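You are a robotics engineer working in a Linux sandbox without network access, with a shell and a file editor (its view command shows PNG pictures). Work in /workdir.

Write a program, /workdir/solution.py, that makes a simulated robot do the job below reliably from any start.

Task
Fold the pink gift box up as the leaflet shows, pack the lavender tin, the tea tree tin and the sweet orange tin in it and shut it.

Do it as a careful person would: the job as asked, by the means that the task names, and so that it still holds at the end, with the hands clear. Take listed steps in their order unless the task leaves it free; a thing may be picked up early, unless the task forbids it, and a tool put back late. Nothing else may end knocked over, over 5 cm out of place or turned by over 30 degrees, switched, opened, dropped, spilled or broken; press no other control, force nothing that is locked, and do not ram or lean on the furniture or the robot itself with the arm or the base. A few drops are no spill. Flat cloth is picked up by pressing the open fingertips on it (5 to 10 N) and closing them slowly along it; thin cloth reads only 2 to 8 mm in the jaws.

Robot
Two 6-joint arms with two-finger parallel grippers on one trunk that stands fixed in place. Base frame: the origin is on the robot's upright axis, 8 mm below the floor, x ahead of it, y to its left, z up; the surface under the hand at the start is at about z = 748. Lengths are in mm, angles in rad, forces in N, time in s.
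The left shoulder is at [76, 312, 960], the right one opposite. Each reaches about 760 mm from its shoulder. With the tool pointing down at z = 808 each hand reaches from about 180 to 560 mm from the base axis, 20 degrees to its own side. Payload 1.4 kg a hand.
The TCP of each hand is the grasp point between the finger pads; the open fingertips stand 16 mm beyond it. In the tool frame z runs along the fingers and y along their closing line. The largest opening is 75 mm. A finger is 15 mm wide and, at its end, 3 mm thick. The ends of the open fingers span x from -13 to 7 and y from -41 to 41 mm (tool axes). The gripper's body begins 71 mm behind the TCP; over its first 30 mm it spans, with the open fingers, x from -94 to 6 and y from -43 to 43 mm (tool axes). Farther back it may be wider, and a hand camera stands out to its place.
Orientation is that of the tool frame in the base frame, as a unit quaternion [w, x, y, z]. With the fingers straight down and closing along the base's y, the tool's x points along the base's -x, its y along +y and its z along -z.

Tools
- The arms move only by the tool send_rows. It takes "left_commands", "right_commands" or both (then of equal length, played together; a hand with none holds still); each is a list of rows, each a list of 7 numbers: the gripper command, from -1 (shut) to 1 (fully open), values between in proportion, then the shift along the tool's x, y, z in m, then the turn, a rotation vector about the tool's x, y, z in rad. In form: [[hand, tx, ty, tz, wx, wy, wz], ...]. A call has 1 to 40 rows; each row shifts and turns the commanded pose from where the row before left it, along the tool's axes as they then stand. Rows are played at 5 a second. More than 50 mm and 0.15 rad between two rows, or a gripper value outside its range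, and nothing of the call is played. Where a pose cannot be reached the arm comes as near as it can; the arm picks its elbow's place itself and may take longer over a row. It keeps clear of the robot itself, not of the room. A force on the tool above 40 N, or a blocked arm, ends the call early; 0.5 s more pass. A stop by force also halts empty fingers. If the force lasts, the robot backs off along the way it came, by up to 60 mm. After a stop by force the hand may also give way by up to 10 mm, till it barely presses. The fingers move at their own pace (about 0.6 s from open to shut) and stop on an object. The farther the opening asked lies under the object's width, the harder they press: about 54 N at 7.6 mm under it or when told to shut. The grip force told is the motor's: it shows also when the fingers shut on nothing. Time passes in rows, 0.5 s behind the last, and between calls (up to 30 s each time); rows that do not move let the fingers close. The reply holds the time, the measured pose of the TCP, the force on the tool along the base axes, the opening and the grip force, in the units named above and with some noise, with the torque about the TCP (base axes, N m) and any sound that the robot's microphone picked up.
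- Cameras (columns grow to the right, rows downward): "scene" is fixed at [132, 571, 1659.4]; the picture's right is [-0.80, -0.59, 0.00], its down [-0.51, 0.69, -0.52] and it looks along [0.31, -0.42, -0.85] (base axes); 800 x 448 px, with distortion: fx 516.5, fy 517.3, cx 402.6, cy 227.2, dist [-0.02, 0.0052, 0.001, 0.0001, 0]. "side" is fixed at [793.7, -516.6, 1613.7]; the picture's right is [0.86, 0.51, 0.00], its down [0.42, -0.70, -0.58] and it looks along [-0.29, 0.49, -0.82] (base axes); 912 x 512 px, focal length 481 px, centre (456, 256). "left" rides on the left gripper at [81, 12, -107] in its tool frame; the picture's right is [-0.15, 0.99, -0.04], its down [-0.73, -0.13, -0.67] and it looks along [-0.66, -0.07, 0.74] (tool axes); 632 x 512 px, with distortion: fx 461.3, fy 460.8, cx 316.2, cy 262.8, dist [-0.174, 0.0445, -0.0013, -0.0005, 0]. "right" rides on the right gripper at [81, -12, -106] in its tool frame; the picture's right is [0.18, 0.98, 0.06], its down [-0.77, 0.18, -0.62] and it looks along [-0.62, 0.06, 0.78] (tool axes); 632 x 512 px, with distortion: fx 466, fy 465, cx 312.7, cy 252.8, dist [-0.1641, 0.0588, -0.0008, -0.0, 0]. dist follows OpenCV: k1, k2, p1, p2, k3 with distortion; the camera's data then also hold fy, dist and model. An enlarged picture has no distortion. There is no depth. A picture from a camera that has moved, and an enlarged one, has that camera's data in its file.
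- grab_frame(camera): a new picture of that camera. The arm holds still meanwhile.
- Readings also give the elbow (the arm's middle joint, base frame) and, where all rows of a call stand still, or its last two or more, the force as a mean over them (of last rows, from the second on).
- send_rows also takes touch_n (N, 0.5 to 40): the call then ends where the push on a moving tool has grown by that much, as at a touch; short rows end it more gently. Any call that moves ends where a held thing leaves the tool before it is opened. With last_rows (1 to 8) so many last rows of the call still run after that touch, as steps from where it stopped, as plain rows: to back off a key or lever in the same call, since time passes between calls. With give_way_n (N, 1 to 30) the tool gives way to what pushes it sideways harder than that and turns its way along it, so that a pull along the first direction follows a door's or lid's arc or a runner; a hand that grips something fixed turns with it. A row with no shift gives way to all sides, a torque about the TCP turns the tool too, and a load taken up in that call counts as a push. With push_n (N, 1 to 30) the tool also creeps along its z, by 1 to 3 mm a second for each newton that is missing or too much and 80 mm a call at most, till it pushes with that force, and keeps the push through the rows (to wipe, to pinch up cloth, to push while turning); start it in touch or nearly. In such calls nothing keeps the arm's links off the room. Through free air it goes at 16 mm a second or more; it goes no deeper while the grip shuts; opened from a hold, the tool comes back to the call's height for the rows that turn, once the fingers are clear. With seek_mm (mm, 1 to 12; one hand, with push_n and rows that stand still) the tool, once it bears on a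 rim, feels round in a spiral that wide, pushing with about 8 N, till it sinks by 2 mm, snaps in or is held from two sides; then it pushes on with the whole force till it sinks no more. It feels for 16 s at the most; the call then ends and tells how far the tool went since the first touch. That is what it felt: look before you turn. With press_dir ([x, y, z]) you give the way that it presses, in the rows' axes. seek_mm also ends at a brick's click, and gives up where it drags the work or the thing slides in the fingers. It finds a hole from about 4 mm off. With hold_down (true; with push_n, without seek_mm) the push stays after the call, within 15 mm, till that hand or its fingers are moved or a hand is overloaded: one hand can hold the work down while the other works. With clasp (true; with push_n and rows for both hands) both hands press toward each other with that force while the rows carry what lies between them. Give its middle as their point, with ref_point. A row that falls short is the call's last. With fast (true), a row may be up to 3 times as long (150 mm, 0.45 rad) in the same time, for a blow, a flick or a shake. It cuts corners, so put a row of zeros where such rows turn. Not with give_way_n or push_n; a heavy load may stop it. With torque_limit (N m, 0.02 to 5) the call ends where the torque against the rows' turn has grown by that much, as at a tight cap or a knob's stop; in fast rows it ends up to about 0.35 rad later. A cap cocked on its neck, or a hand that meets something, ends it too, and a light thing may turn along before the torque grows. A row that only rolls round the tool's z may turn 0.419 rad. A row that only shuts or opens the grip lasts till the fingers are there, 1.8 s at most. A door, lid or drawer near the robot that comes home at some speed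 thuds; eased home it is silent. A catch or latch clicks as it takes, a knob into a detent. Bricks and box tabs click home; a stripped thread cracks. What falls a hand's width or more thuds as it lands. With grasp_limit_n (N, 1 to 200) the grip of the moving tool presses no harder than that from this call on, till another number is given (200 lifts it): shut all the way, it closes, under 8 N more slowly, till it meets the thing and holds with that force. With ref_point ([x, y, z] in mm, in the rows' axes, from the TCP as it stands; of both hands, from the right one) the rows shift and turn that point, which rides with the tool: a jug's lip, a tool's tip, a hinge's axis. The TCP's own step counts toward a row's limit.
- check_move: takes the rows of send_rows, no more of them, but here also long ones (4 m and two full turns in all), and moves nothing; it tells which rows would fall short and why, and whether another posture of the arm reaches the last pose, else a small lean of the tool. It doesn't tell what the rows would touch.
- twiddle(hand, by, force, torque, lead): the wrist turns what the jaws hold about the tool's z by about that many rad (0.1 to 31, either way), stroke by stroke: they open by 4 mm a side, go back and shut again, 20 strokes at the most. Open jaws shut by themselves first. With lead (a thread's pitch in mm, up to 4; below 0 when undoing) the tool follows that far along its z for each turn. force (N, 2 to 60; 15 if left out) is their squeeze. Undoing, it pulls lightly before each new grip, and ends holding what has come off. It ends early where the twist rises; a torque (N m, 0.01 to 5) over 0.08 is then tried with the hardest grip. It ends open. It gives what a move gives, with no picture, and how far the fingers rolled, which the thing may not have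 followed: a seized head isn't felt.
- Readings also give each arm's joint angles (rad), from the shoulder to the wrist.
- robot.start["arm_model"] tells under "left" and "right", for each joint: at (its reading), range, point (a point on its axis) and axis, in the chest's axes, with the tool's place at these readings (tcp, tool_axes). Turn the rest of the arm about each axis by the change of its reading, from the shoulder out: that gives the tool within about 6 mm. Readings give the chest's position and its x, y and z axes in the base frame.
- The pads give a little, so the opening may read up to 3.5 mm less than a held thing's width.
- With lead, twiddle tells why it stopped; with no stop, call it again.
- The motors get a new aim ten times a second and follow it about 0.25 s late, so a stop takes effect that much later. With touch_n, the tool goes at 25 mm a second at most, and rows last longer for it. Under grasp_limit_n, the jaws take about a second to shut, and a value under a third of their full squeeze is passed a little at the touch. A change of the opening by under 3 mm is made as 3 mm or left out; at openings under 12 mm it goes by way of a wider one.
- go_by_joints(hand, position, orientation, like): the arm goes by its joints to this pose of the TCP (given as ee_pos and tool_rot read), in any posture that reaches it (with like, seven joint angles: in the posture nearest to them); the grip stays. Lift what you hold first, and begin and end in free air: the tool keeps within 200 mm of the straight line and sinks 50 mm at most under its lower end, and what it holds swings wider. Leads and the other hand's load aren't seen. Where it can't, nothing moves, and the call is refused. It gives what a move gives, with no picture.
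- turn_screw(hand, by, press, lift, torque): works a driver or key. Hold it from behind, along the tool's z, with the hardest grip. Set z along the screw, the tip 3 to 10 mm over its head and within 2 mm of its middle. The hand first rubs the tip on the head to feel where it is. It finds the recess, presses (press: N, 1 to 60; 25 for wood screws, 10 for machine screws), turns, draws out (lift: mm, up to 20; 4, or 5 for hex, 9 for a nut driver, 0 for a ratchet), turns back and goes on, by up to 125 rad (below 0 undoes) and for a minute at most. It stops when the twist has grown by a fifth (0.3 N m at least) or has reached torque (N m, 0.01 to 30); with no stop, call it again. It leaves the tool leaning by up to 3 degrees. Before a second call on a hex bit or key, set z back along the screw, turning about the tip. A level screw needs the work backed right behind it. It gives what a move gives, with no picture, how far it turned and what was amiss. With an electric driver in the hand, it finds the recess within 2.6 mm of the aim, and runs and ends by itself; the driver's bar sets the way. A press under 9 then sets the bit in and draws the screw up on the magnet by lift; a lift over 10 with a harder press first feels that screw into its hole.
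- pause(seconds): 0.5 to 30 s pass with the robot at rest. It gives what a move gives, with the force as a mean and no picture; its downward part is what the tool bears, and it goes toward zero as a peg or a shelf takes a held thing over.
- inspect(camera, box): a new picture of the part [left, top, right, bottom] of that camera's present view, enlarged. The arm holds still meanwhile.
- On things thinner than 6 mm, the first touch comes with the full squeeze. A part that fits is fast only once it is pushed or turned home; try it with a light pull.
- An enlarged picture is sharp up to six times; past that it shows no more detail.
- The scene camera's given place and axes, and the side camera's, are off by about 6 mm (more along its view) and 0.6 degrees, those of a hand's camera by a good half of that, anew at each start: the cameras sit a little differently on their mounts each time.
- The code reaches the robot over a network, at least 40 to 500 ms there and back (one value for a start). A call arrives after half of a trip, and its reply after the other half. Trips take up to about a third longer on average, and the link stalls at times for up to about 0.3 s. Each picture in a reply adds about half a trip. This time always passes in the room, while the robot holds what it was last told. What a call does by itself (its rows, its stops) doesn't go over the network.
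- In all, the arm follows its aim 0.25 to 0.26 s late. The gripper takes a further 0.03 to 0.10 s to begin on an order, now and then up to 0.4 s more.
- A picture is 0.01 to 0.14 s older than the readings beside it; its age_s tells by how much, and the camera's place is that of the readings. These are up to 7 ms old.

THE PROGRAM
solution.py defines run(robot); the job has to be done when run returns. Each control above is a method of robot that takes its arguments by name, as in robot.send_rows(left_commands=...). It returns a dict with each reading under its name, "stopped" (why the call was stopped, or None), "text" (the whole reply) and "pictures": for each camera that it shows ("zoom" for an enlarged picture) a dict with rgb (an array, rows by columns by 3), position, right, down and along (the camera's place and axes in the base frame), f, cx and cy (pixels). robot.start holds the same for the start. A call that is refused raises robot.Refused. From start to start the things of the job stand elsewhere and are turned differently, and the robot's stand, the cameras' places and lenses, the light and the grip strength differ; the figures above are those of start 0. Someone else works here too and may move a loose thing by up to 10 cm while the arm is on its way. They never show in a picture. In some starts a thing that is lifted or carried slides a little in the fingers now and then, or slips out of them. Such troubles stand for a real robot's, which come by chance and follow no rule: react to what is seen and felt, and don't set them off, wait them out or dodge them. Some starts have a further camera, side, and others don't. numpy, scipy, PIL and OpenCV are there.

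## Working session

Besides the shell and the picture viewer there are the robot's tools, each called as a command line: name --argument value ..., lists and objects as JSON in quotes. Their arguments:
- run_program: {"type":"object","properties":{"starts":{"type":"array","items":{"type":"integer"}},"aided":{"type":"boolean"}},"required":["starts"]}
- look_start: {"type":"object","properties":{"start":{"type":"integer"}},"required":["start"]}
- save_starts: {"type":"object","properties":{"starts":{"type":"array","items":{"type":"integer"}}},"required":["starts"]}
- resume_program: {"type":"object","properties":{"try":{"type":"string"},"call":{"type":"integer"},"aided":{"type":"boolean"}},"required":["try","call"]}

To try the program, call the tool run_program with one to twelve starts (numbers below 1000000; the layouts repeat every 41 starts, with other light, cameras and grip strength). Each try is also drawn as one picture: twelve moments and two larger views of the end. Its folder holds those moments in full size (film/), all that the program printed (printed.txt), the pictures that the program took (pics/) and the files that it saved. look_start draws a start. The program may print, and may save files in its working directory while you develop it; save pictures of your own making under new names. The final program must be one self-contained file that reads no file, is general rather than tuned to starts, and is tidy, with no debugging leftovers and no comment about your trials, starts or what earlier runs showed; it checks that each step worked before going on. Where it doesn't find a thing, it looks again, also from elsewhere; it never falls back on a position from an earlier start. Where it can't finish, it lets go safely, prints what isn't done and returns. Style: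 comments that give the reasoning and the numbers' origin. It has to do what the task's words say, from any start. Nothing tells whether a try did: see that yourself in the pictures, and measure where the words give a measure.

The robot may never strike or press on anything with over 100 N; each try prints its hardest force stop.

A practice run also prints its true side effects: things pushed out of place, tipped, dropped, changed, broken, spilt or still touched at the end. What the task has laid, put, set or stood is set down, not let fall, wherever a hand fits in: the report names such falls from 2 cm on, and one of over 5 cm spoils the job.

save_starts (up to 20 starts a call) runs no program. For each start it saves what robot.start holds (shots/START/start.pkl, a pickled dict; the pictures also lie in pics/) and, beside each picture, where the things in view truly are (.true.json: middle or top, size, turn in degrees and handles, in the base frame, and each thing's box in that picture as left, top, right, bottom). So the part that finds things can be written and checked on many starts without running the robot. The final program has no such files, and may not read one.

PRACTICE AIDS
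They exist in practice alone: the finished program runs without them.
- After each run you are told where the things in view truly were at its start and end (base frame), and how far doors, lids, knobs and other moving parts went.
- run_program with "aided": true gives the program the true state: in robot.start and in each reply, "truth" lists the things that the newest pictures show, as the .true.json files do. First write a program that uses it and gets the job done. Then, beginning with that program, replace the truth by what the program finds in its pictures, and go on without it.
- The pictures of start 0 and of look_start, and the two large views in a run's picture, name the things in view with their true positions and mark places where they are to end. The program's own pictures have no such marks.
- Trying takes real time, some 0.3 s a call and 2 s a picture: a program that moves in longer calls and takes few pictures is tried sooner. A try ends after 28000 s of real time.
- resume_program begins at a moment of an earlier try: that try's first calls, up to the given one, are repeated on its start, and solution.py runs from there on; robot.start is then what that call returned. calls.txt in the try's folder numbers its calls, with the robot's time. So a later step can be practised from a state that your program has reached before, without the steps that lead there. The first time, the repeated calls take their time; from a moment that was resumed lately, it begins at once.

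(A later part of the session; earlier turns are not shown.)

```bash
cd /workdir && cat src/10_kin.py src/20_box.py src/40_arm.py
```

```text
import itertools
import re

import cv2
import numpy as np

rad = np.radians
X, Y, Z = np.eye(3)


class Failed(Exception):
    """A step did not work out."""


def unit(v):
    v = np.asarray(v, float)
    return v / np.maximum(np.linalg.norm(v, axis=-1, keepdims=True), 1e-9)


def rot(vector):
    """Rotation matrix of a rotation vector."""
    return cv2.Rodrigues(np.asarray(vector, float))[0]


def rotvec(matrix):
    return cv2.Rodrigues(np.ascontiguousarray(matrix, float))[0].ravel()


def about(axis, angle):
    """Rotations about coordinate axis 0, 1 or 2, for an array of angles."""
    angle = np.asarray(angle, float)
    i, j = (axis + 1) % 3, (axis + 2) % 3
    out = np.zeros(angle.shape + (3, 3))
    out[..., axis, axis] = 1
    out[..., i, i] = out[..., j, j] = np.cos(angle)
    out[..., j, i] = np.sin(angle)
    out[..., i, j] = -out[..., j, i]
    return out


def frame(z, x):
    """Tool axes with the fingers along z and the camera's side as near to x as can be."""
    z = unit(z)
    x = unit(x - z * (z @ x))
    return np.c_[x, np.cross(z, x), z]


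def wrap(angle):
    return (angle + np.pi) % (2 * np.pi) - np.pi


# ---------------------------------------------------------------------------
# Kinematics
# ---------------------------------------------------------------------------

MOVING_JOINTS = [0, 1, 3, 4, 5, 6]      # the third of the seven readings is a fixed joint
TIP = np.array([0.0, 0.0, 16.0])        # middle of the shut fingers' flat end, tool frame


class Chain:
    """Closed-form kinematics of one arm, with lengths from robot.start["arm_model"].

    Joint vectors are (azimuth, shoulder, elbow, wrist pitch, wrist swing, roll), with
    the left arm's mirrored signs undone. Everything works on arrays of them.
    """

    def __init__(self, start, hand):
        model = start["arm_model"][hand]
        at, limits, point, axis = (np.array(model[key], float)[MOVING_JOINTS]
                                   for key in ("at", "range", "point", "axis"))
        mirror = np.sign(axis[0, 2])
        self.sign = np.array([mirror, 1, 1, 1, mirror, mirror])
        self.zero = np.array([0, 0, 0, 0, np.pi / 2, 0])
        self.low, self.high = np.sort((limits.T - self.zero) * self.sign, axis=0)
        self.base = np.r_[point[0, :2], point[1, 2]] + start["chest position"]
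        self.shoulder = np.linalg.norm((point[1] - point[0])[:2])
        self.upper, self.fore = np.linalg.norm(np.diff(point[1:4], axis=0), axis=1)
        fore = point[3] - point[2]
        self.crank = np.arctan2(fore @ np.cross(axis[1], Z), fore[2]) - at[1] - at[2]
        self.low[2] = 0.2 - self.crank      # keep clear of the stretched elbow
        wrist = point[4] + axis[4] * ((point[3] - point[4]) @ axis[4])
        self.wrist = np.linalg.norm(wrist - point[3])
        self.tool = np.array(model["tool_axes"]) @ (model["tcp"] - wrist)

    def from_reading(self, angles):
        return (np.array(angles)[MOVING_JOINTS] - self.zero) * self.sign

    def links(self, q):
        """Shoulder, elbow, wrist pitch joint and wrist centre."""
        azimuth = q[..., :1]
        slope = np.cumsum(q[..., 1:4], axis=-1) + [0, self.crank, 0]
        slope = np.concatenate([np.full_like(azimuth, np.pi / 2), slope], axis=-1)
        length = np.array([self.shoulder, self.upper, self.fore, self.wrist])
        out = np.cumsum(length * np.sin(slope), axis=-1)
        up = np.cumsum(length * np.cos(slope), axis=-1)
        return self.base + np.stack([out * np.cos(azimuth), out * np.sin(azimuth), up], axis=-1)

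    def forward(self, q):
        R = (about(2, q[..., 0]) @ about(1, q[..., 1:4].sum(-1))
             @ about(0, q[..., 4]) @ about(2, q[..., 5]))
        return self.links(q)[..., 3, :] + R @ self.tool, R

    def inverse(self, p, R):
        """Joints for TCP poses, and the room (rad) to the nearest limit; below 0: unreachable."""
        w = p - R @ self.tool - self.base
        azimuth = np.arctan2(w[..., 1], w[..., 0])
        M = about(2, -azimuth) @ R
        pitch = np.arctan2(M[..., 0, 2], M[..., 2, 2]) % (2 * np.pi)
        swing = -np.arcsin(np.clip(M[..., 1, 2], -1, 1))
        roll = np.arctan2(M[..., 1, 0], M[..., 1, 1])
        out = np.hypot(w[..., 0], w[..., 1]) - self.shoulder - self.wrist * np.sin(pitch)
        up = w[..., 2] - self.wrist * np.cos(pitch)
        cos = (out ** 2 + up ** 2 - self.upper ** 2 - self.fore ** 2) / (2 * self.upper * self.fore)
        bend = np.arccos(np.clip(cos, -1, 1))
        shoulder = np.arctan2(out, up) - np.arctan2(self.fore * np.sin(bend),
                                                    self.upper + self.fore * np.cos(bend))
        elbow = bend - self.crank
        q = np.stack([azimuth, shoulder, elbow, pitch - shoulder - elbow, swing, roll], axis=-1)
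        return q, np.minimum(q - self.low, self.high - q).min(-1)

    def tip_jacobian(self, q, aside=0.0):
        """How a fingertip, that far along the tool's y, moves (mm) per rad of each joint: 6 x 3."""
        p, R = self.forward(q[..., None, :] + 1e-5 * np.r_[np.zeros((1, 6)), np.eye(6)])
        tips = p + R @ (TIP + aside * Y)
        return (tips[..., 1:, :] - tips[..., :1, :]) / 1e-5


# ---------------------------------------------------------------------------
# The box. Its frame lies in the middle of the floor panel, half way through the card:
# x along the long side, y towards the lid, z up. Sizes are measured from enlarged pictures
# of the flat blank. Panels that come in pairs end in "+" or "-", the sign of their x.
# ---------------------------------------------------------------------------

SKIN = 1.4              # half the card's thickness
CREASE_MOMENT = 1.5     # N mm that each mm of a crease resists with, from pushing on the card
SIDE_X, WALL_Y, EAR_Y = 96.5, 61.6, 58.2
TOP_Y, INNER_Y, LID_Y, FLAP_Y, WING_X = 109.6, 116.4, 109.5, 222.2, 92.2


def mirrored(half):
    return half + [(-x, y) for x, y in half[::-1]]


class Panel:
    """A flat piece of the blank that turns about a crease in its parent."""

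    def __init__(self, parent, crease, outward, outline):
        self.parent = parent
        self.outward = np.r_[outward, 0.0]              # from the crease to the free edge
        self.pivot = self.outward * crease
        self.axis = np.cross(self.outward, Z)           # a positive angle folds it up
        outline = np.array(outline, float)
        if cv2.contourArea(outline.astype(np.float32), True) < 0:
            outline = outline[::-1]
        self.outline = outline                          # counter-clockwise
        rim = [a + share * (b - a) for a, b in zip(outline, np.roll(outline, -1, axis=0))
               for share in np.arange(0, 1, 7 / np.linalg.norm(b - a))]
        low, high = outline.min(0), outline.max(0)
        face = [(x, y) for x in np.arange(low[0], high[0], 16) for y in np.arange(low[1], high[1], 16)
                if cv2.pointPolygonTest(outline.astype(np.float32), (x, y), True) > 5]
        self.points = np.c_[rim + face, np.zeros(len(rim + face))]      # for keeping hands clear
        self.moment = CREASE_MOMENT * np.ptp(outline @ self.axis[:2])


def blank_panels():
    panels = {
        "floor": Panel(None, 0, (1, 0), mirrored([(SIDE_X, -WALL_Y), (SIDE_X, WALL_Y)])),
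        "front": Panel("floor", WALL_Y, (0, -1), mirrored([(98, -WALL_Y), (98, -TOP_Y)])),
        "top": Panel("front", TOP_Y, (0, -1), mirrored([(94, -TOP_Y), (94, -INNER_Y)])),
        "inner": Panel("top", INNER_Y, (0, -1), mirrored(
            [(93.7, -INNER_Y), (91.2, -163), (72, -163), (69, -166), (39, -166), (36, -163)])),
        "back": Panel("floor", WALL_Y, (0, 1), mirrored([(96.9, WALL_Y), (96.9, LID_Y)])),
        "lid": Panel("back", LID_Y, (0, 1), mirrored([(WING_X, LID_Y), (WING_X, FLAP_Y)])),
        "flap": Panel("lid", FLAP_Y, (0, 1), mirrored([(87.6, FLAP_Y), (76, 262.7)])),
    }
    pairs = {
        "side": ("floor", SIDE_X, (1, 0),
                 [(SIDE_X, -EAR_Y), (145, -EAR_Y), (145, EAR_Y), (SIDE_X, EAR_Y)]),
        "front ear": ("side", EAR_Y, (0, -1), [(100.2, -EAR_Y), (143.2, -EAR_Y), (143.2, -98.3),
                                               (133.2, -118.6), (100.2, -118.6)]),
        "back ear": ("side", EAR_Y, (0, 1), [(100.2, EAR_Y), (143.2, EAR_Y), (143.2, 93.4),
                                             (132.5, 114), (100.2, 114)]),
        "wing": ("lid", WING_X, (1, 0), [(WING_X, 216.8), (132.4, 201), (132.4, 160), (125.1, 145),
                                         (117.4, 132.7), (109.1, 123), (99.1, 117), (WING_X, 116)]),
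    }
    for name, (parent, crease, outward, outline) in pairs.items():
        for mark, sign in (("+", 1), ("-", -1)):
            panels[name + mark] = Panel(parent + mark if parent in pairs else parent, crease,
                                        np.multiply(outward, (sign, 1)),
                                        np.multiply(outline, (sign, 1)))
    return panels


PANELS = blank_panels()
NAMES = list(PANELS)
CREASES = NAMES[1:]


def panel_poses(angles):
    """Rotation and shift that take each panel from the flat blank to the folded box."""
    poses = {"floor": (np.eye(3), np.zeros(3))}
    for name in CREASES:
        panel = PANELS[name]
        R, t = poses[panel.parent]
        turn = rot(panel.axis * angles.get(name, 0.0))
        poses[name] = R @ turn, t + R @ (panel.pivot - turn @ panel.pivot)
    return poses


def blank_map():
    """Which panel each square mm of the blank belongs to; the floor's middle is at [300, 300]."""
    numbers = np.full((600, 600), -1, np.int32)
    for number, panel in enumerate(PANELS.values()):
        cv2.fillPoly(numbers, [np.round(panel.outline[:, ::-1] + 300).astype(np.int32)], number)
    return numbers


def panel_at(points, numbers=blank_map()):
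    cells = np.clip(points[..., :2] + 300.5, 0, 599).astype(int)
    return numbers[cells[..., 0], cells[..., 1]]


def blank_edges():
    """Points 4 mm apart along the cut edges and creases: place, outward normal, panel, and if cut."""
    edges = []
    for number, panel in enumerate(PANELS.values()):
        corners = panel.outline @ np.eye(2, 3)
        for a, b in zip(corners, np.roll(corners, -1, axis=0)):
            length, normal = np.linalg.norm(b - a), np.cross(unit(b - a), Z)
            beyond = panel_at((a + b) / 2 + 1.1 * normal)
            if length > 8 and (beyond < 0 or beyond > number):
                edges += [(a + s * unit(b - a), normal, number, beyond < 0)
                          for s in np.linspace(2.5, length - 2.5, int(length / 4))]
    return map(np.array, zip(*edges))


EDGE_POINTS, EDGE_NORMALS, EDGE_OWNERS, EDGE_CUT = blank_edges()


def carried(name):
    """The panel and all that hang on it."""
    return [name] + [child for other in CREASES if PANELS[other].parent == name
                     for child in carried(other)]


# ---------------------------------------------------------------------------
# Moving the arms
# ---------------------------------------------------------------------------

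STIFFNESS = np.array([80, 80, 80, 10, 10, 10]) * 1e3    # N mm per rad, from pressing on the table
STICTION = np.array([4, 14, 9, 8, 9, 7]) * 1e-3         # rad that each joint trails its command
FLEX = 0.085            # the gears give by this share of what the motors do, unseen by the readings
FULL_OPENING = 75.0


def quaternion(R):
    vector = rotvec(R)
    angle = np.linalg.norm(vector)
    return [float(v) for v in np.r_[np.cos(angle / 2), np.sin(angle / 2) * unit(vector)]]


class Arm:
    """One arm: its readings, the pose last commanded, and paths turned into rows."""

    def __init__(self, belief, hand, start):
        self.belief, self.hand, self.chain = belief, hand, belief.chains[hand]
        self.read(start)
        self.command = self.q.copy()        # joints of the commanded pose
        self.goal = self.q.copy()           # joints that this command is meant to give
        self.heading = np.zeros(6)          # which way each joint last moved, -1 to 1
        self.droop = np.zeros(6)            # what each joint has been found to fall short by
        self.force = np.zeros(3)            # what the fingertip is told to press with
        self.bearing = 0.0                  # where between the fingers, along the tool's y
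        self.grip = FULL_OPENING
        self.adrift = True                  # the robot's commanded pose may differ from ours
        picture = start["pictures"][hand]
        p, R = self.chain.forward(self.q)
        axes = np.array([picture[key] for key in ("right", "down", "along")]).T
        self.mount = R.T @ (picture["position"] - p), R.T @ axes

    def read(self, reply):
        q = self.chain.from_reading(reply[self.hand + "_joint angles"])
        # The angles are rounded to 1 mrad, the position more finely: let it correct them.
        J = self.chain.tip_jacobian(q)
        miss = reply[self.hand + "_ee_pos"] - self.chain.forward(q)[0]
        self.q = q + J @ np.linalg.solve(J.T @ J + 1e4 * np.eye(3), miss)
        self.opening = reply[self.hand + "_opening"]
        self.squeeze = reply[self.hand + "_grasp_force"]
        self.felt = np.array(reply[self.hand + "_force"], float)

    def give(self, q, force):
        """How far the motors lag their command while the fingertip presses with that force."""
        J = self.chain.tip_jacobian(q, self.bearing)
        return (J @ np.asarray(force, float)[..., None])[..., 0] / STIFFNESS

    def slack(self):
        """True less read angles from the load, and from 0.15 degrees of play in the first gear."""
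        return self.heading * [-0.0026, 0, 0, 0, 0, 0] - FLEX * self.give(self.q, self.force)

    def pose(self, q=None):
        """True fingertip and tool axes, by default as now read."""
        p, R = self.belief.tool_pose(self.hand, self.q + self.slack() if q is None else q)
        return p + R @ TIP, R

    def loaded(self, q, force):
        """The command under which the fingertip, held at joints q, presses with that force."""
        return q + (1 + FLEX) * self.give(q, force)

    def joints(self, tips, axes):
        return self.belief.joints_for(self.hand, np.asarray(tips, float), np.asarray(axes))

    def rest(self):
        """Joint angles that fold the arm away to its own side, with the hand high up."""
        return np.array([0.35 * np.sign(self.chain.base[1]), 0.0, 1.75, 1.25, 0.0, 0.0])

    def line(self, poses, step=15.0):
        """Joint goals, one a row, along straight lines through these (fingertip, axes) poses."""
        tips, axes = [], []
        tip, R = self.pose(self.goal)
        for next_tip, next_R in poses:
            turn = rotvec(next_R @ R.T)
            count = int(np.ceil(max(np.linalg.norm(next_tip - tip), 170 * np.linalg.norm(turn), 0.1) / step))
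            for share in np.arange(1, count + 1) / count:
                tips.append(tip + share * (next_tip - tip))
                axes.append(rot(share * turn) @ R)
            tip, R = next_tip, next_R
        goals, room = self.joints(tips, axes)
        if room.min() < -0.02:
            raise Failed(f"the {self.hand} hand cannot reach along its way")
        return goals

    def swing(self, goal):
        """Joint goals straight to the given one, eased at both ends."""
        coarse = self.chain.forward(np.linspace(self.goal, goal, 9))
        length = max(np.linalg.norm(np.diff(coarse[0], axis=0), axis=1).sum() / 26,
                     sum(np.linalg.norm(rotvec(b @ a.T)) for a, b in zip(coarse[1], coarse[1][1:])) / 0.085)
        share = np.linspace(0, 1, int(length) + 3)[1:, None]
        return self.goal + share ** 2 * (3 - 2 * share) * (goal - self.goal)

    def rows(self, goal, force, grip):
        """Rows that lead the soft joints to the goal, ahead by their friction and load."""
        self.heading = np.clip(self.heading + (goal - self.goal) / 0.003, -1, 1)
        self.goal, self.force, self.grip = goal, force, float(np.clip(grip, 0, FULL_OPENING))
        command = self.loaded(goal, force) + STICTION * self.heading + self.droop
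        return self.rows_to(np.clip(command, self.chain.low + 0.03, self.chain.high - 0.03))

    def steps(self, goals, forces=None, grips=None):
        """(joint goal, fingertip force, opening) for each row; the last two stay if not given."""
        return list(zip(goals, np.broadcast_to(self.force if forces is None else forces, (len(goals), 3)),
                        np.broadcast_to(self.grip if grips is None else grips, len(goals))))

    def relax(self):
        """After a stop the robot counts its rows from about where the arm has got to."""
        self.command, self.goal, self.force = self.q.copy(), self.q.copy(), np.zeros(3)
        self.adrift = True

    def rows_to(self, command):
        (p, next_p), (R, next_R) = self.chain.forward(np.array([self.command, command]))
        shift, turn = R.T @ (next_p - p), rotvec(R.T @ next_R)
        if np.linalg.norm(shift) > 48 or np.linalg.norm(turn) > 0.145:      # a row's limits
            return self.rows_to((self.command + command) / 2) + self.rows_to(command)
        self.command = command
        return [[2 * self.grip / FULL_OPENING - 1, *map(float, shift / 1000), *map(float, turn)]]


class Rig:
    """Both arms and the cameras, with the belief that they feed."""

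    def __init__(self, robot):
        self.robot = robot
        self.belief = Belief(robot.start)
        self.arms = {hand: Arm(self.belief, hand, robot.start) for hand in HANDS}
        self.left, self.right = self.arms["left"], self.arms["right"]
        self.clicked = False                # the microphone has heard the front's tabs go home

    def other(self, arm):
        return self.left if arm is self.right else self.right

    def take(self, reply):
        for arm in self.arms.values():
            arm.read(reply)
            if reply["stopped"]:
                arm.relax()
        self.clicked |= bool(re.search("heard:.*click", reply["text"]))

    def wait(self, seconds):
        reply = self.robot.pause(seconds=seconds)
        self.take(reply)
        if reply["stopped"]:
            raise Failed(reply["stopped"])

    def play(self, steps, slips=10, **options):
        """Run the steps of one arm, or equally many of both at once."""
        done, count = 0, min(map(len, steps.values()))
        while done < count:
            before = {arm: dict(vars(arm)) for arm in steps}
            rows, reached = {arm.hand + "_commands": [] for arm in steps}, []
            while done < count and len(reached) < 33:   # a step may take several of the 40 rows
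                parts = [arm.rows(*steps[arm][done]) for arm in steps]
                done += 1
                reached += [done] * max(map(len, parts))
                for own, part in zip(rows.values(), parts):
                    own += part + [part[-1][:1] + [0.0] * 6] * (len(reached) - len(own) - len(part))
            # A row that falls short would shift all later ones, so none may.
            verdict = self.robot.check_move(**rows)["text"]
            if "would fall short" in verdict:
                for arm, state in before.items():
                    vars(arm).update(state)
                raise Failed(verdict)
            reply = self.robot.send_rows(**rows, **options)
            self.take(reply)
            if reply["stopped"] or "out of reach" in reply["text"]:
                for arm in steps:
                    arm.relax()
                # Card that comes off one finger in the course of a fold ends a call too.
                slip = re.search(r"stopped in row (\d+).*left the tool", reply["text"])
                if not (slip and slips):
                    raise Failed(reply["stopped"] or "an arm fell short")
                done = min(reached[min(int(slip[1]), len(reached)) - 1], count - 1)
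                slips -= 1

    def anchor(self, arm):
        """Rows are relative, so tell the robot outright which pose they are to count from."""
        p, R = arm.chain.forward(arm.q)
        arm.relax()
        self.take(self.robot.go_by_joints(hand=arm.hand, position=[float(v) for v in p],
                                          orientation=quaternion(R)))
        arm.adrift = False

    def move(self, arm, goals, forces=None, grips=None, **options):
        self.play({arm: arm.steps(goals, forces, grips)}, **options)

    def travel(self, arm, goals):
        """A move that ends in free air, where any miss tells how the joints droop."""
        self.move(arm, goals, np.zeros(3))
        if np.linalg.norm(arm.pose()[0] - arm.pose(arm.goal)[0]) > 14:
            raise Failed(f"the {arm.hand} hand has met something")
        arm.droop = arm.droop + 0.3 * np.clip(arm.goal - arm.q, -0.008, 0.008)

    def view(self, camera, box=None):
        """A new picture, or an enlarged part of one, with the arms blanked out."""
        if box is None:
            picture = self.robot.grab_frame(camera=camera)["pictures"][camera]
        else:
            picture = self.robot.inspect(camera=camera, box=box)["pictures"]["zoom"]
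        view = View(self.belief, camera, picture, self.arms.get(camera))
        for arm in self.arms.values():
            if arm.hand != camera:
                view.hide(balls(arm.chain, arm.q, arm.opening), RADII)
        return view
```

```bash
cd /workdir && cat src/50_plan.py src/60_fold.py src/65_push.py
```

```text
# ---------------------------------------------------------------------------
# Choosing how to hold a hand
# ---------------------------------------------------------------------------

# Balls (x, y, z, radius) that cover the arm, fitted to where check_move reports a meeting.
TOOL_BALLS = np.array(
    [[-8, 0, -18, 14], [-12, 0, -45, 20], [-50, 0, -55, 18], [-44, 0, -110, 32], [-44, 0, -143, 28],
     [-44, 0, -169, 35], [86, 0, -112, 24], [45, 0, -114, 10]]
    + [[x, y, -80, 14] for x in (-6, -44, -84) for y in (-32, 32)]
    + [[x, y, -60, 16] for x in (-8, -80) for y in (-14, 14)], float)
FINGER_BALLS = np.r_[np.zeros((len(TOOL_BALLS) - 4, 3)), [-Y, Y, -Y, Y]] / 2    # shift per mm of opening
HAND_BALLS = np.r_[TOOL_BALLS, [[x, side * y, z, r] for x, y, z, r in ((0, 2, 10, 7), (-14, 6, -25, 14))
                                for side in (-1, 1)]]
HAND_SHIFTS = np.r_[FINGER_BALLS, FINGER_BALLS[-4:]]
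WRIST_BALLS = np.array([[-70, 0, -3, 48], [-45, 0, -41, 28], [0, 0, -72, 51]], float)
FOREARM_BALLS = np.array([[0, 0, 0, 54], [-52, 0, 25, 56], [-55, 0, 85, 44], [-58, 0, 140, 38],
                          [-60, 0, 195, 40]], float)
RADII = np.r_[np.r_[TOOL_BALLS, WRIST_BALLS, FOREARM_BALLS][:, 3], 50]       # the last: upper arm
SHELF_FRONT, SHELF_LOW, SHELF_HIGH = 162, 777, 858      # the robot's own base plate


def balls(chain, q, opening):
    """Middles of the balls at joint angles q."""
    p, R = chain.forward(q)
    links = chain.links(q)
    fore, wrist = (about(2, q[..., 0]) @ about(1, q[..., 1:last].sum(-1)) for last in (3, 4))
    return np.concatenate([p[..., None, :] + (TOOL_BALLS[:, :3] + opening * FINGER_BALLS) @ R.swapaxes(-1, -2),
                           links[..., 3:, :] + WRIST_BALLS[:, :3] @ wrist.swapaxes(-1, -2),
                           links[..., 1:2, :] + FOREARM_BALLS[:, :3] @ fore.swapaxes(-1, -2),
                           0.3 * links[..., :1, :] + 0.7 * links[..., 1:2, :]], axis=-2)


def arm_gap(first, second):
    """Least distance between two arms' balls."""
    square = ((first ** 2).sum(-1)[..., None] + (second ** 2).sum(-1)[..., None, :]
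              - 2 * first @ second.swapaxes(-1, -2))
    return (np.sqrt(np.maximum(square, 0)) - RADII[:, None] - RADII).min((-1, -2))


def body_gap(chain, centres):
    """Least distance of an arm's balls from the base plate, and of its hand's from its own shoulder."""
    height = np.maximum(np.maximum(centres[..., 2] - SHELF_HIGH, SHELF_LOW - centres[..., 2]), 0)
    shelf = np.hypot(np.maximum(centres[..., 0] - SHELF_FRONT, 0), height) - RADII
    shoulder = np.linalg.norm((centres - chain.base)[..., :2], axis=-1) - RADII - 85
    return np.minimum(shelf.min(-1), shoulder[..., :len(TOOL_BALLS)].min(-1))


def hand_gap(points, tips, axes, opening=0.0):
    """Least distance from the points to the hand, for each pose of its fingertip."""
    local = (points - tips[..., None, :]).astype(np.float32) @ axes.astype(np.float32)
    x, y, back = local[..., 0], np.abs(local[..., 1]), -local[..., 2]
    thickness = np.clip(0.415 * back - 3.5, 3.1 + 0.175 * back, 24)
    finger = np.max([-back, back - 90, x - 7, -0.83 * (x + 7 + 0.68 * back),
                     opening / 2 - y - 50 * (opening == 0), 0.95 * (y - opening / 2 - thickness)], axis=0)
    body = np.max([72 - back, back - 215, x - 7, -94 - x, y - 43], axis=0)
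    camera = np.sqrt((x - 86) ** 2 + y ** 2 + (back - 128) ** 2) - 26
    return np.minimum(np.minimum(finger, body), camera).min(-1)


def standing(axes):
    """From the shut fingertips' lowest corner to their middle."""
    return (axes @ (np.clip(5 * axes[..., 2, :], -1, 1) * [7, 3.1, 0])[..., None])[..., 0]


def leeway(arm, tips, axes, forces=np.zeros(3), opening=0.0, tray=True):
    """Room (mm) that poses leave to the robot's limits, the table and its clutter; and their balls.

    The robot checks the commanded pose, which a pressing arm lags well behind, so both count.
    """
    chain, belief, opening = arm.chain, arm.belief, np.asarray(opening, float)[..., None, None]
    q, room = arm.joints(tips, axes)
    command = arm.loaded(q, forces)
    room = np.minimum(room, np.minimum(command - chain.low + [0, 0, 0.1, 0, 0, 0], chain.high - command).min(-1))
    centres = balls(chain, np.stack([q, command], axis=-2), opening[..., None])
    above = (centres[..., 0, 3:, 2] - RADII[3:]).min(-1) - belief.table()
    rooms = [250 * room - 8, body_gap(chain, centres).min(-1) - 6, 1.5 * above - 6]
    if belief.clutter:
        hand = tips[..., None, :] + (HAND_BALLS[:, :3] + opening * HAND_SHIFTS) @ axes.swapaxes(-1, -2)
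        rooms.append((belief.clutter.gap(hand, tray) - HAND_BALLS[:, 3]).min(-1))
    return np.min(rooms, axis=0), centres


def orientations(directions, rolls, spread):
    """Tool axes spread evenly over the ways of pointing down, to a lean whose cosine is 1 - spread."""
    number = np.arange(directions)[:, None]
    tilt, heading = np.arccos(1 - spread * number / directions), number * np.pi * (3 - 5 ** 0.5)
    roll = np.arange(rolls) * 2 * np.pi / rolls
    return (about(2, heading) @ about(1, np.pi - tilt) @ about(2, roll + heading)).reshape(-1, 3, 3)


# A finger that is pressed down while it leans far onto its back digs into the card.
ORIENTATIONS = np.array([axes for axes in orientations(70, 12, 0.58) if abs(axes[2, 1]) < 0.6])
HOVER = 115.0           # fingertips travel this high over the table


def free_height(belief):
    return max(belief.table() + HOVER, belief.card()[:, 2].max() + 30)


def hover(arm, tip, axes):
    """A place in free air over the tip, drawn in towards the arm as far as its reach needs."""
    inward = unit((arm.chain.base - tip) * [1, 1, 0])
    top = max(free_height(arm.belief), tip[2] + 20)
    shifts = np.array([0, 15, -15, 30, -30, 45, 60, 80])
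    places = np.r_[tip[:2], top] + shifts[:, None] * inward
    return places[np.argmax(np.minimum(leeway(arm, places, axes)[0], 25) - 0.1 * np.abs(shifts))]


def swing_gap(rig, arm, first, last):
    """Least room on a swing from one set of joint angles to another."""
    q = np.linspace(first, last, 14)
    p, axes = rig.belief.tool_pose(arm.hand, q)
    tips, centres, other = p + axes @ TIP, balls(arm.chain, q, arm.grip), rig.other(arm)
    others = balls(other.chain, np.array([other.goal, other.command]), other.grip)
    return min(arm_gap(centres[:, None], others).min(), body_gap(arm.chain, centres).min(),
               hand_gap(rig.belief.card(), tips, axes, arm.grip).min(),
               tips[:, 2].min() - rig.belief.table() - 70)


def swing_to(rig, arm, goal):
    """Take a hand from free air to these joint angles, by a detour where the way is tight."""
    middle = (arm.goal + goal) / 2
    routes = [[goal], [middle - [0, 0.25, 0, 0, 0, 0], goal], [(middle + arm.rest()) / 2, goal],
              [arm.rest(), goal]]
    gaps = [min(swing_gap(rig, arm, a, b) for a, b in zip([arm.goal] + route, route)) for route in routes]
    for stop in routes[np.argmax(np.minimum(gaps, 25) - np.arange(len(routes)))]:
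        rig.travel(arm, arm.swing(stop))


def rise(rig, arm):
    """Lift a hand straight off the work and on into free air."""
    tip, axes = arm.pose(arm.goal)
    top = hover(arm, tip, axes)
    if top[2] > tip[2] + 21:
        halfway = tip + (top - tip) * [0.25, 0.25, 0.5]
        rig.travel(arm, arm.line([(halfway, axes), (top, axes)]))


def come_over(rig, arm, tip, axes, opening=0.0):
    rise(rig, arm)
    arm.grip = opening
    swing_to(rig, arm, arm.joints(hover(arm, tip, axes), axes)[0])


def sink(rig, arm, tip, axes):
    """Lower a hand that hovers over the tip, slowing down at the end."""
    top = arm.pose(arm.goal)[0]
    way = [tip + (top - tip) * [0.25, 0.25, 0.5], tip + 5 * Z, tip]
    rig.travel(arm, arm.line([(place, axes) for place in way]))


def park(rig, arm):
    rise(rig, arm)
    if np.abs(arm.goal - arm.rest()).max() > 0.1:
        swing_to(rig, arm, arm.rest())


def shut(rig, arm, force):
    """Close the fingers, which is slow under a limit, until they press."""
    for _ in range(6):
        rig.move(arm, [arm.goal], None, 0.0, grasp_limit_n=force)
        if arm.squeeze > 0.4 * force or arm.opening < 1:
            return


def land(rig, arm, tip, axes):
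    """Set the fingers down in this pose, where they must find something to stand on."""
    goals = arm.line([(tip, axes)], 3.5)
    rig.move(arm, np.r_[goals, goals[-1:]], np.r_[np.zeros((len(goals), 3)), [-2.5 * Z]])
    softness = arm.chain.tip_jacobian(arm.goal)[:, 2] @ arm.give(arm.goal, Z)    # mm per N in free air
    for force in (5, 7.5):
        height = arm.pose()[0][2]
        rig.move(arm, [arm.goal], -force * Z)
        if height - arm.pose()[0][2] < 0.25 * 2.5 * softness and abs(height - tip[2]) < 9:
            arm.goal = arm.q + arm.slack()
            rig.belief.touched(arm.hand, arm.goal, tip[2] - rig.belief.table())
            return
    raise Failed(f"the {arm.hand} hand did not come down on the card")


class Holds:
    """The best few hundred ways for an arm to press on one of these spots, clear of the card."""

    def __init__(self, arm, spots, prices, card):
        tips = spots[:, None] + standing(ORIENTATIONS)
        reach = arm.joints(tips, ORIENTATIONS)[1]
        spot, turn = np.nonzero(reach >= min(0.08, reach.max()))
        tips, axes = tips[spot, turn], ORIENTATIONS[turn]
        room, centres = leeway(arm, tips, axes, -HOLD * Z)
        card = card[card[:, 2] > arm.belief.table() + 25][::2]
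        if len(card):
            room = np.minimum(room, 2 * hand_gap(card, tips, axes) - 10)
        price = prices[spot] + 12 * (1 + axes[:, 2, 2])     # an upright hand presses more truly
        order = np.argsort(price - worth(room))
        good = max(np.sum(room > 5), 50)
        keep = order[:good:1 + good // 400]
        self.spot, self.axes, self.room, self.price, self.centres = (
            part[keep] for part in (spot, axes, room, price, centres.astype(np.float32)))

    def best(self, others):
        """Score, spot number and axes of the hold that best keeps off the other arm's balls."""
        room = self.room
        for other in others.astype(np.float32):
            room = np.minimum(room, arm_gap(self.centres, other).min(-1) - 12)
        score = worth(room) - self.price
        return score.max(), self.spot[score.argmax()], self.axes[score.argmax()]


def worth(room):
    """Room counts fully up to 15 mm and hardly beyond 40; a lack of it counts tenfold."""
    return np.interp(room, [-1000, 0, 15, 40], [-10000, 0, 15, 22])


def hold(rig, arm, spot, axes, force):
    """Press the box onto the table with the shut fingers."""
    come_over(rig, arm, rig.belief.on_panel("floor", spot), axes)
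    glance(rig, arm)
    tip = rig.belief.on_panel("floor", spot) + standing(axes)
    sink(rig, arm, tip + 12 * Z, axes)
    land(rig, arm, tip, axes)
    rig.move(arm, [arm.goal] * 3, np.outer([0.5, 0.75, 1], -force * Z))
    rig.belief.nudged(2.0)


def let_go(rig, arm):
    """Take the push off a hand, so that it does not spring, and lift it."""
    rig.move(arm, [arm.goal] * 3, np.outer([0.6, 0.25, 0], arm.force))
    rise(rig, arm)


# ---------------------------------------------------------------------------
# Folding a panel up from the table with one hand
#
# The card springs back to 0.58 of a fold's angle beyond the first 15 degrees. A panel that is
# to stand upright by itself therefore has to be folded right over and pressed flat.
# ---------------------------------------------------------------------------

PRESS = 24.0            # N; with a friction of 0.5, finger and table then each bear 12 N sideways
LEVEL = rad(-2)         # the lean at which one open finger is on the card, the other on the table
LEAN = rad(40)          # leaning farther, the inner fingertip digs into the card


def sprung(angle):
    return 0.64 * (angle - rad(12))


class Straddle:
    """Hand poses with one finger on either side of a crease that lies on the table.

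    Places are complex numbers: outward from the crease, and up. A positive lean tips the hand
    inward, `pitch` tips it along the crease, and `roll` is the side that its camera is on.
    """

    def __init__(self, arm, name, along, roll, pitch=0.0):
        self.arm, self.name, self.panel = arm, name, PANELS[name]
        self.origin = self.panel.pivot + along * np.abs(self.panel.axis)
        self.upright = rot(self.panel.outward * pitch) @ frame(-Z, roll * self.panel.axis)
        self.outer = self.upright[:, 1] @ self.panel.outward    # the outer finger's side in the tool
        outline = self.panel.outline.astype(np.float32)
        self.depth = max(depth for depth in np.arange(38, 51, 0.25) if cv2.pointPolygonTest(
            outline, tuple((self.origin + depth * self.panel.outward)[:2]), False) >= 0)

    def edge(self, angles=None):
        R, t = panel_poses({**self.arm.belief.angles(), **(angles or {})})[self.name]
        edge = R @ (self.origin + self.depth * self.panel.outward) + t - self.origin
        return edge @ self.panel.outward + 1j * edge[2]

    def force(self, inward, down):
        return -inward * self.arm.belief.box_pose()[1] @ self.panel.outward - down * Z

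    def pose(self, place, lean, aside=0.0):
        """The middle between the fingertips lies `aside` from the place, towards the outer one."""
        origin, turn = self.arm.belief.box_pose()
        axes = turn @ rot(self.panel.axis * lean) @ self.upright
        point = self.origin + place.real * self.panel.outward + place.imag * Z
        corner = 7 * np.clip(5 * self.upright[2, 0], -1, 1)     # a pitched finger touches with this
        return origin + turn @ point + axes @ [-corner, self.outer * aside, 0], axes

    def heeled(self, lean, opening):
        """The pose with the inner fingertip on its spot."""
        return self.pose(SKIN * 1j - self.heel, lean, opening / 2)

    def stroke(self, leans):
        """Poses that turn about the inner fingertip while the outer pad carries the edge."""
        edge = self.edge()
        heel = self.heel = min(FULL_OPENING - 5 - edge.real, self.depth - 2.5)
        poses = [self.heeled(LEVEL, FULL_OPENING)]
        for lean in leans:
            crease = heel * np.exp(-1j * (lean - LEVEL))
            span = crease.real + np.sqrt(max(self.depth ** 2 - (edge.imag - crease.imag) ** 2, 0))
            poses.append(self.heeled(lean, span))
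        return poses

    def room(self):
        """Room for prying, to the robot's own limits and to the card that already stands."""
        tips, axes = map(np.array, zip(*self.stroke([LEAN / 2, LEAN]) + [self.heeled(LEAN, 15)]))
        belief = self.arm.belief
        card = belief.card([name for name in NAMES if name not in carried(self.name)])
        card = card[card[:, 2] > belief.table() + 12]
        room = leeway(self.arm, tips, axes, -PRESS * Z, [FULL_OPENING] * 3 + [15])[0].min()
        if len(card):
            room = min([room] + [2 * hand_gap(card, *self.heeled(lean, opening), opening) for lean, opening
                                 in ((LEVEL, FULL_OPENING), (LEAN, FULL_OPENING), (LEAN, 20))])
        return room


def pry(rig, hand, angle):
    """Raise a panel's edge: no finger fits under flat card, so friction has to lift it.

    The inner finger presses the neighbouring panel down, the outer one squeezes the cut edge,
    and the hand tips inward.
    """
    arm = hand.arm
    tip, axes = hand.stroke([])[0]
    sink(rig, arm, tip + 12 * Z, axes)
    land(rig, arm, tip, axes)
    miss = arm.pose()[0] - tip
    poses = [(tip + miss, axes) for tip, axes in hand.stroke(np.linspace(LEVEL, LEAN, 9))[1:]]
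    arm.bearing = -28 * hand.outer          # leaves an eighth of the push on the outer finger
    rig.move(arm, [arm.goal] * 3, np.outer([0.5, 0.75, 1], -PRESS * Z))
    arm.grip = min(hand.heel * np.sin(angle) / np.sin(angle - LEAN + LEVEL), 38)
    rig.move(arm, arm.line(poses[:1] * 4), hand.force(6.5, PRESS), grasp_limit_n=13)
    arm.bearing = -42 * hand.outer          # beyond the inner finger, to lift with the outer one
    rig.move(arm, arm.line(poses[1:], 10), hand.force(6.5, PRESS - 2))
    rig.wait(5)                             # a crease takes its set within seconds
    S(rig, "dwell")  # DEV
    # Open and come upright about the inner fingertip, which would drag the card if it moved.
    openings = np.r_[np.linspace(arm.opening, FULL_OPENING, 5)[1:], [FULL_OPENING] * 5]
    leans = np.r_[[LEAN] * 3, np.linspace(LEAN, rad(8), 6)]
    miss = arm.pose()[0] - hand.heeled(LEAN, arm.opening)[0]
    tips, axes = zip(*map(hand.heeled, leans, openings))
    arm.bearing = -33 * hand.outer
    rig.move(arm, arm.joints(tips + miss, axes)[0], np.outer([15] + [10] * 6 + [5, 0], -Z), openings)
    arm.bearing = 0.0


# Where along each crease its panel has a straight edge to squeeze.
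PRY_SPOTS = {"side": (0, -20, 20), "inner": (20, -20), "wing": (180, 172, 190), "flap": (0, -30, 30)}


def raise_panel(rig, name, angle):
    """One stroke towards folding a panel over to that angle; from flat it gets to about 60 degrees."""
    belief = rig.belief
    hands = [Straddle(*choice) for choice in itertools.product(
        rig.arms.values(), [name], PRY_SPOTS[name.strip("+-")], (1, -1), rad([0, -10, 10]))]
    scores = [worth(hand.room()) - 30 * abs(hand.upright[2, 0])
              - 0.08 * np.linalg.norm(np.abs(hand.origin) - np.abs(hands[0].origin)) for hand in hands]
    yield max(scores)
    hand = hands[np.argmax(scores)]
    park(rig, rig.other(hand.arm))
    come_over(rig, hand.arm, *hand.stroke([])[0], FULL_OPENING)
    glance(rig, hand.arm)
    belief.doubt(carried(name), 20)
    belief.doubt(["front", "top"] if name == "inner" else [], 3)
    pry(rig, hand, angle)
    belief.expect(name, min(sprung(angle), 2.5 * belief.angles()[name] + rad(25)), 25)
    belief.nudged(5.0)
    rise(rig, hand.arm)


def grid(xs, ys):
    """Spots on the inner face of the flat blank."""
    return np.array([[x, y, SKIN] for x in xs for y in ys], float)


# ---------------------------------------------------------------------------
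# Folds that take both hands: one holds the box down, the other pushes
# ---------------------------------------------------------------------------

HOLD = 20.0             # N


class Way:
    """A hand's path: fingertips, tool axes and forces, with a price for what speaks against it."""

    def __init__(self, arm, poses, forces, price=0.0, opening=0.0):
        self.arm, self.price, self.opening = arm, price, opening
        self.tips, self.axes = map(np.array, zip(*poses))
        self.forces = np.broadcast_to(forces, self.tips.shape)

    def __getitem__(self, part):
        return Way(self.arm, zip(self.tips[part], self.axes[part]), self.forces[part], self.price,
                   self.opening[part] if np.ndim(self.opening) else self.opening)

    def room(self):
        return leeway(self.arm, self.tips, self.axes, self.forces, np.max(self.opening))


def plan_pair(rig, ways, spots, prices, card):
    """Choose one of the ways and a hold for the other hand: score, the way's number, spot, axes."""
    rooms = [way.room() for way in ways]
    scores = np.array([worth(room.min()) - way.price for way, (room, _) in zip(ways, rooms)])
    best = -np.inf, None, None, None
    for arm in {way.arm for way in ways}:
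        places = rig.belief.on_panel("floor", spots)
        across = 0.03 * places[:, 1] * np.sign(arm.chain.base[1])       # arms had better not cross
        holds = Holds(rig.other(arm), places, prices + across - across.min(), card)
        for number in [n for n in np.argsort(-scores) if ways[n].arm is arm][:10]:
            way, centres = ways[number], rooms[number][1]
            if scores[number] + worth(np.inf) < best[0]:
                break
            ends = np.c_[way.tips[[0, -1], :2], [rig.belief.table() + HOVER] * 2]
            score, spot, axes = holds.best(np.r_[centres[np.linspace(0, len(centres) - 1, 6).astype(int)],
                                                 leeway(arm, ends, way.axes[[0, -1]])[1]])
            if scores[number] + score > best[0]:
                best = scores[number] + score, number, spots[spot], axes
    return best[0] - 12, *best[1:]      # so that it compares with one hand's score


def shove(rig, arm, goals, forces, grips=None, counter=0.5, **options):
    """Move a pushing hand, while the holding one counters that share of its level force."""
    holder = rig.other(arm)
    forces = np.broadcast_to(forces, (len(goals), 3))
    back = holder.force * Z - forces * [counter, counter, 0]
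    rig.play({arm: arm.steps(goals, forces, grips), holder: holder.steps([holder.goal] * len(goals), back)},
             **options)


def follow(rig, way, **options):
    shove(rig, way.arm, way.arm.joints(way.tips, way.axes)[0], way.forces,
          way.opening if np.ndim(way.opening) else None, **options)


def ear_way(belief, name, arm, roll, pitch, angles):
    """The way of a hand that pinches an ear from above and turns it about its crease.

    The folded side is softer than the ear's fresh crease, so a mere push would only tip it.
    It is held a little outward, which lifts the ear's lower edge clear of the floor.
    """
    panel, side = PANELS[name], PANELS[PANELS[name].parent]
    spot = side.pivot + 31 * side.outward + panel.pivot + 46 * panel.outward
    axes = about(2, pitch) @ frame(-side.outward, roll * panel.outward)
    poses = [belief.panel_pose(name, {panel.parent: rad(87), name: angle}) for angle in angles]
    return Way(arm, [(R @ spot + t, R @ axes) for R, t in poses], np.zeros(3), 10 * abs(pitch))


def fold_ear(rig, name):
    belief = rig.belief
    now = belief.angles()[name]
    angles = np.linspace(now, rad(158), 19)
    choices, ways = [], []
    for choice in itertools.product(rig.arms.values(), (1, -1), rad([-24, -12, 0, 12, 24])):
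        free = ear_way(belief, name, *choice, angles).room()[0] > 5
        first = np.argmax(free)         # wide jaws catch an ear that is up to 25 degrees behind
        last = first + np.argmin(np.r_[free[first:], False]) - 1
        if angles[first] < now + rad(25) and last > first + 4:
            choices.append((*choice, angles[first:last + 1]))
            ways.append(ear_way(belief, name, *choices[-1]))
            ways[-1].price += np.interp(angles[-1] - angles[last], [0, 0.3, 3], [0, 12, 24]) + 10 * (angles[first] - now)
    card = np.concatenate([belief.card()] + [belief.card([name], {name: angle}) for angle in angles[::6]])
    spots = grid((-70, -35, 0, 35, 70), (-145, -85, 0, 85, 150))
    score, number, spot, axes = plan_pair(rig, ways, spots, 0.02 * np.abs(spots[:, 0]), card)
    yield score
    arm, roll, pitch, angles = choices[number]
    park(rig, arm)
    hold(rig, rig.other(arm), spot, axes, 12)
    come_over(rig, arm, ways[number].tips[0], ways[number].axes[0], 32 + 80 * (angles[0] - now))
    glance(rig, arm)
    back = np.linspace(angles[-1], max(sprung(angles[-1]), angles[0]), 7)
    way = ear_way(belief, name, arm, roll, pitch, np.r_[angles, [angles[-1]] * 12, back])
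    sink(rig, arm, way.tips[0], way.axes[0])
    belief.doubt([name], 30)
    belief.doubt([PANELS[name].parent], 3)
    shut(rig, arm, 15)
    follow(rig, way)
    rig.move(arm, [arm.goal], None, 22.0)
    belief.expect(name, back[-1], 35)
    park(rig, arm)
    let_go(rig, rig.other(arm))
```

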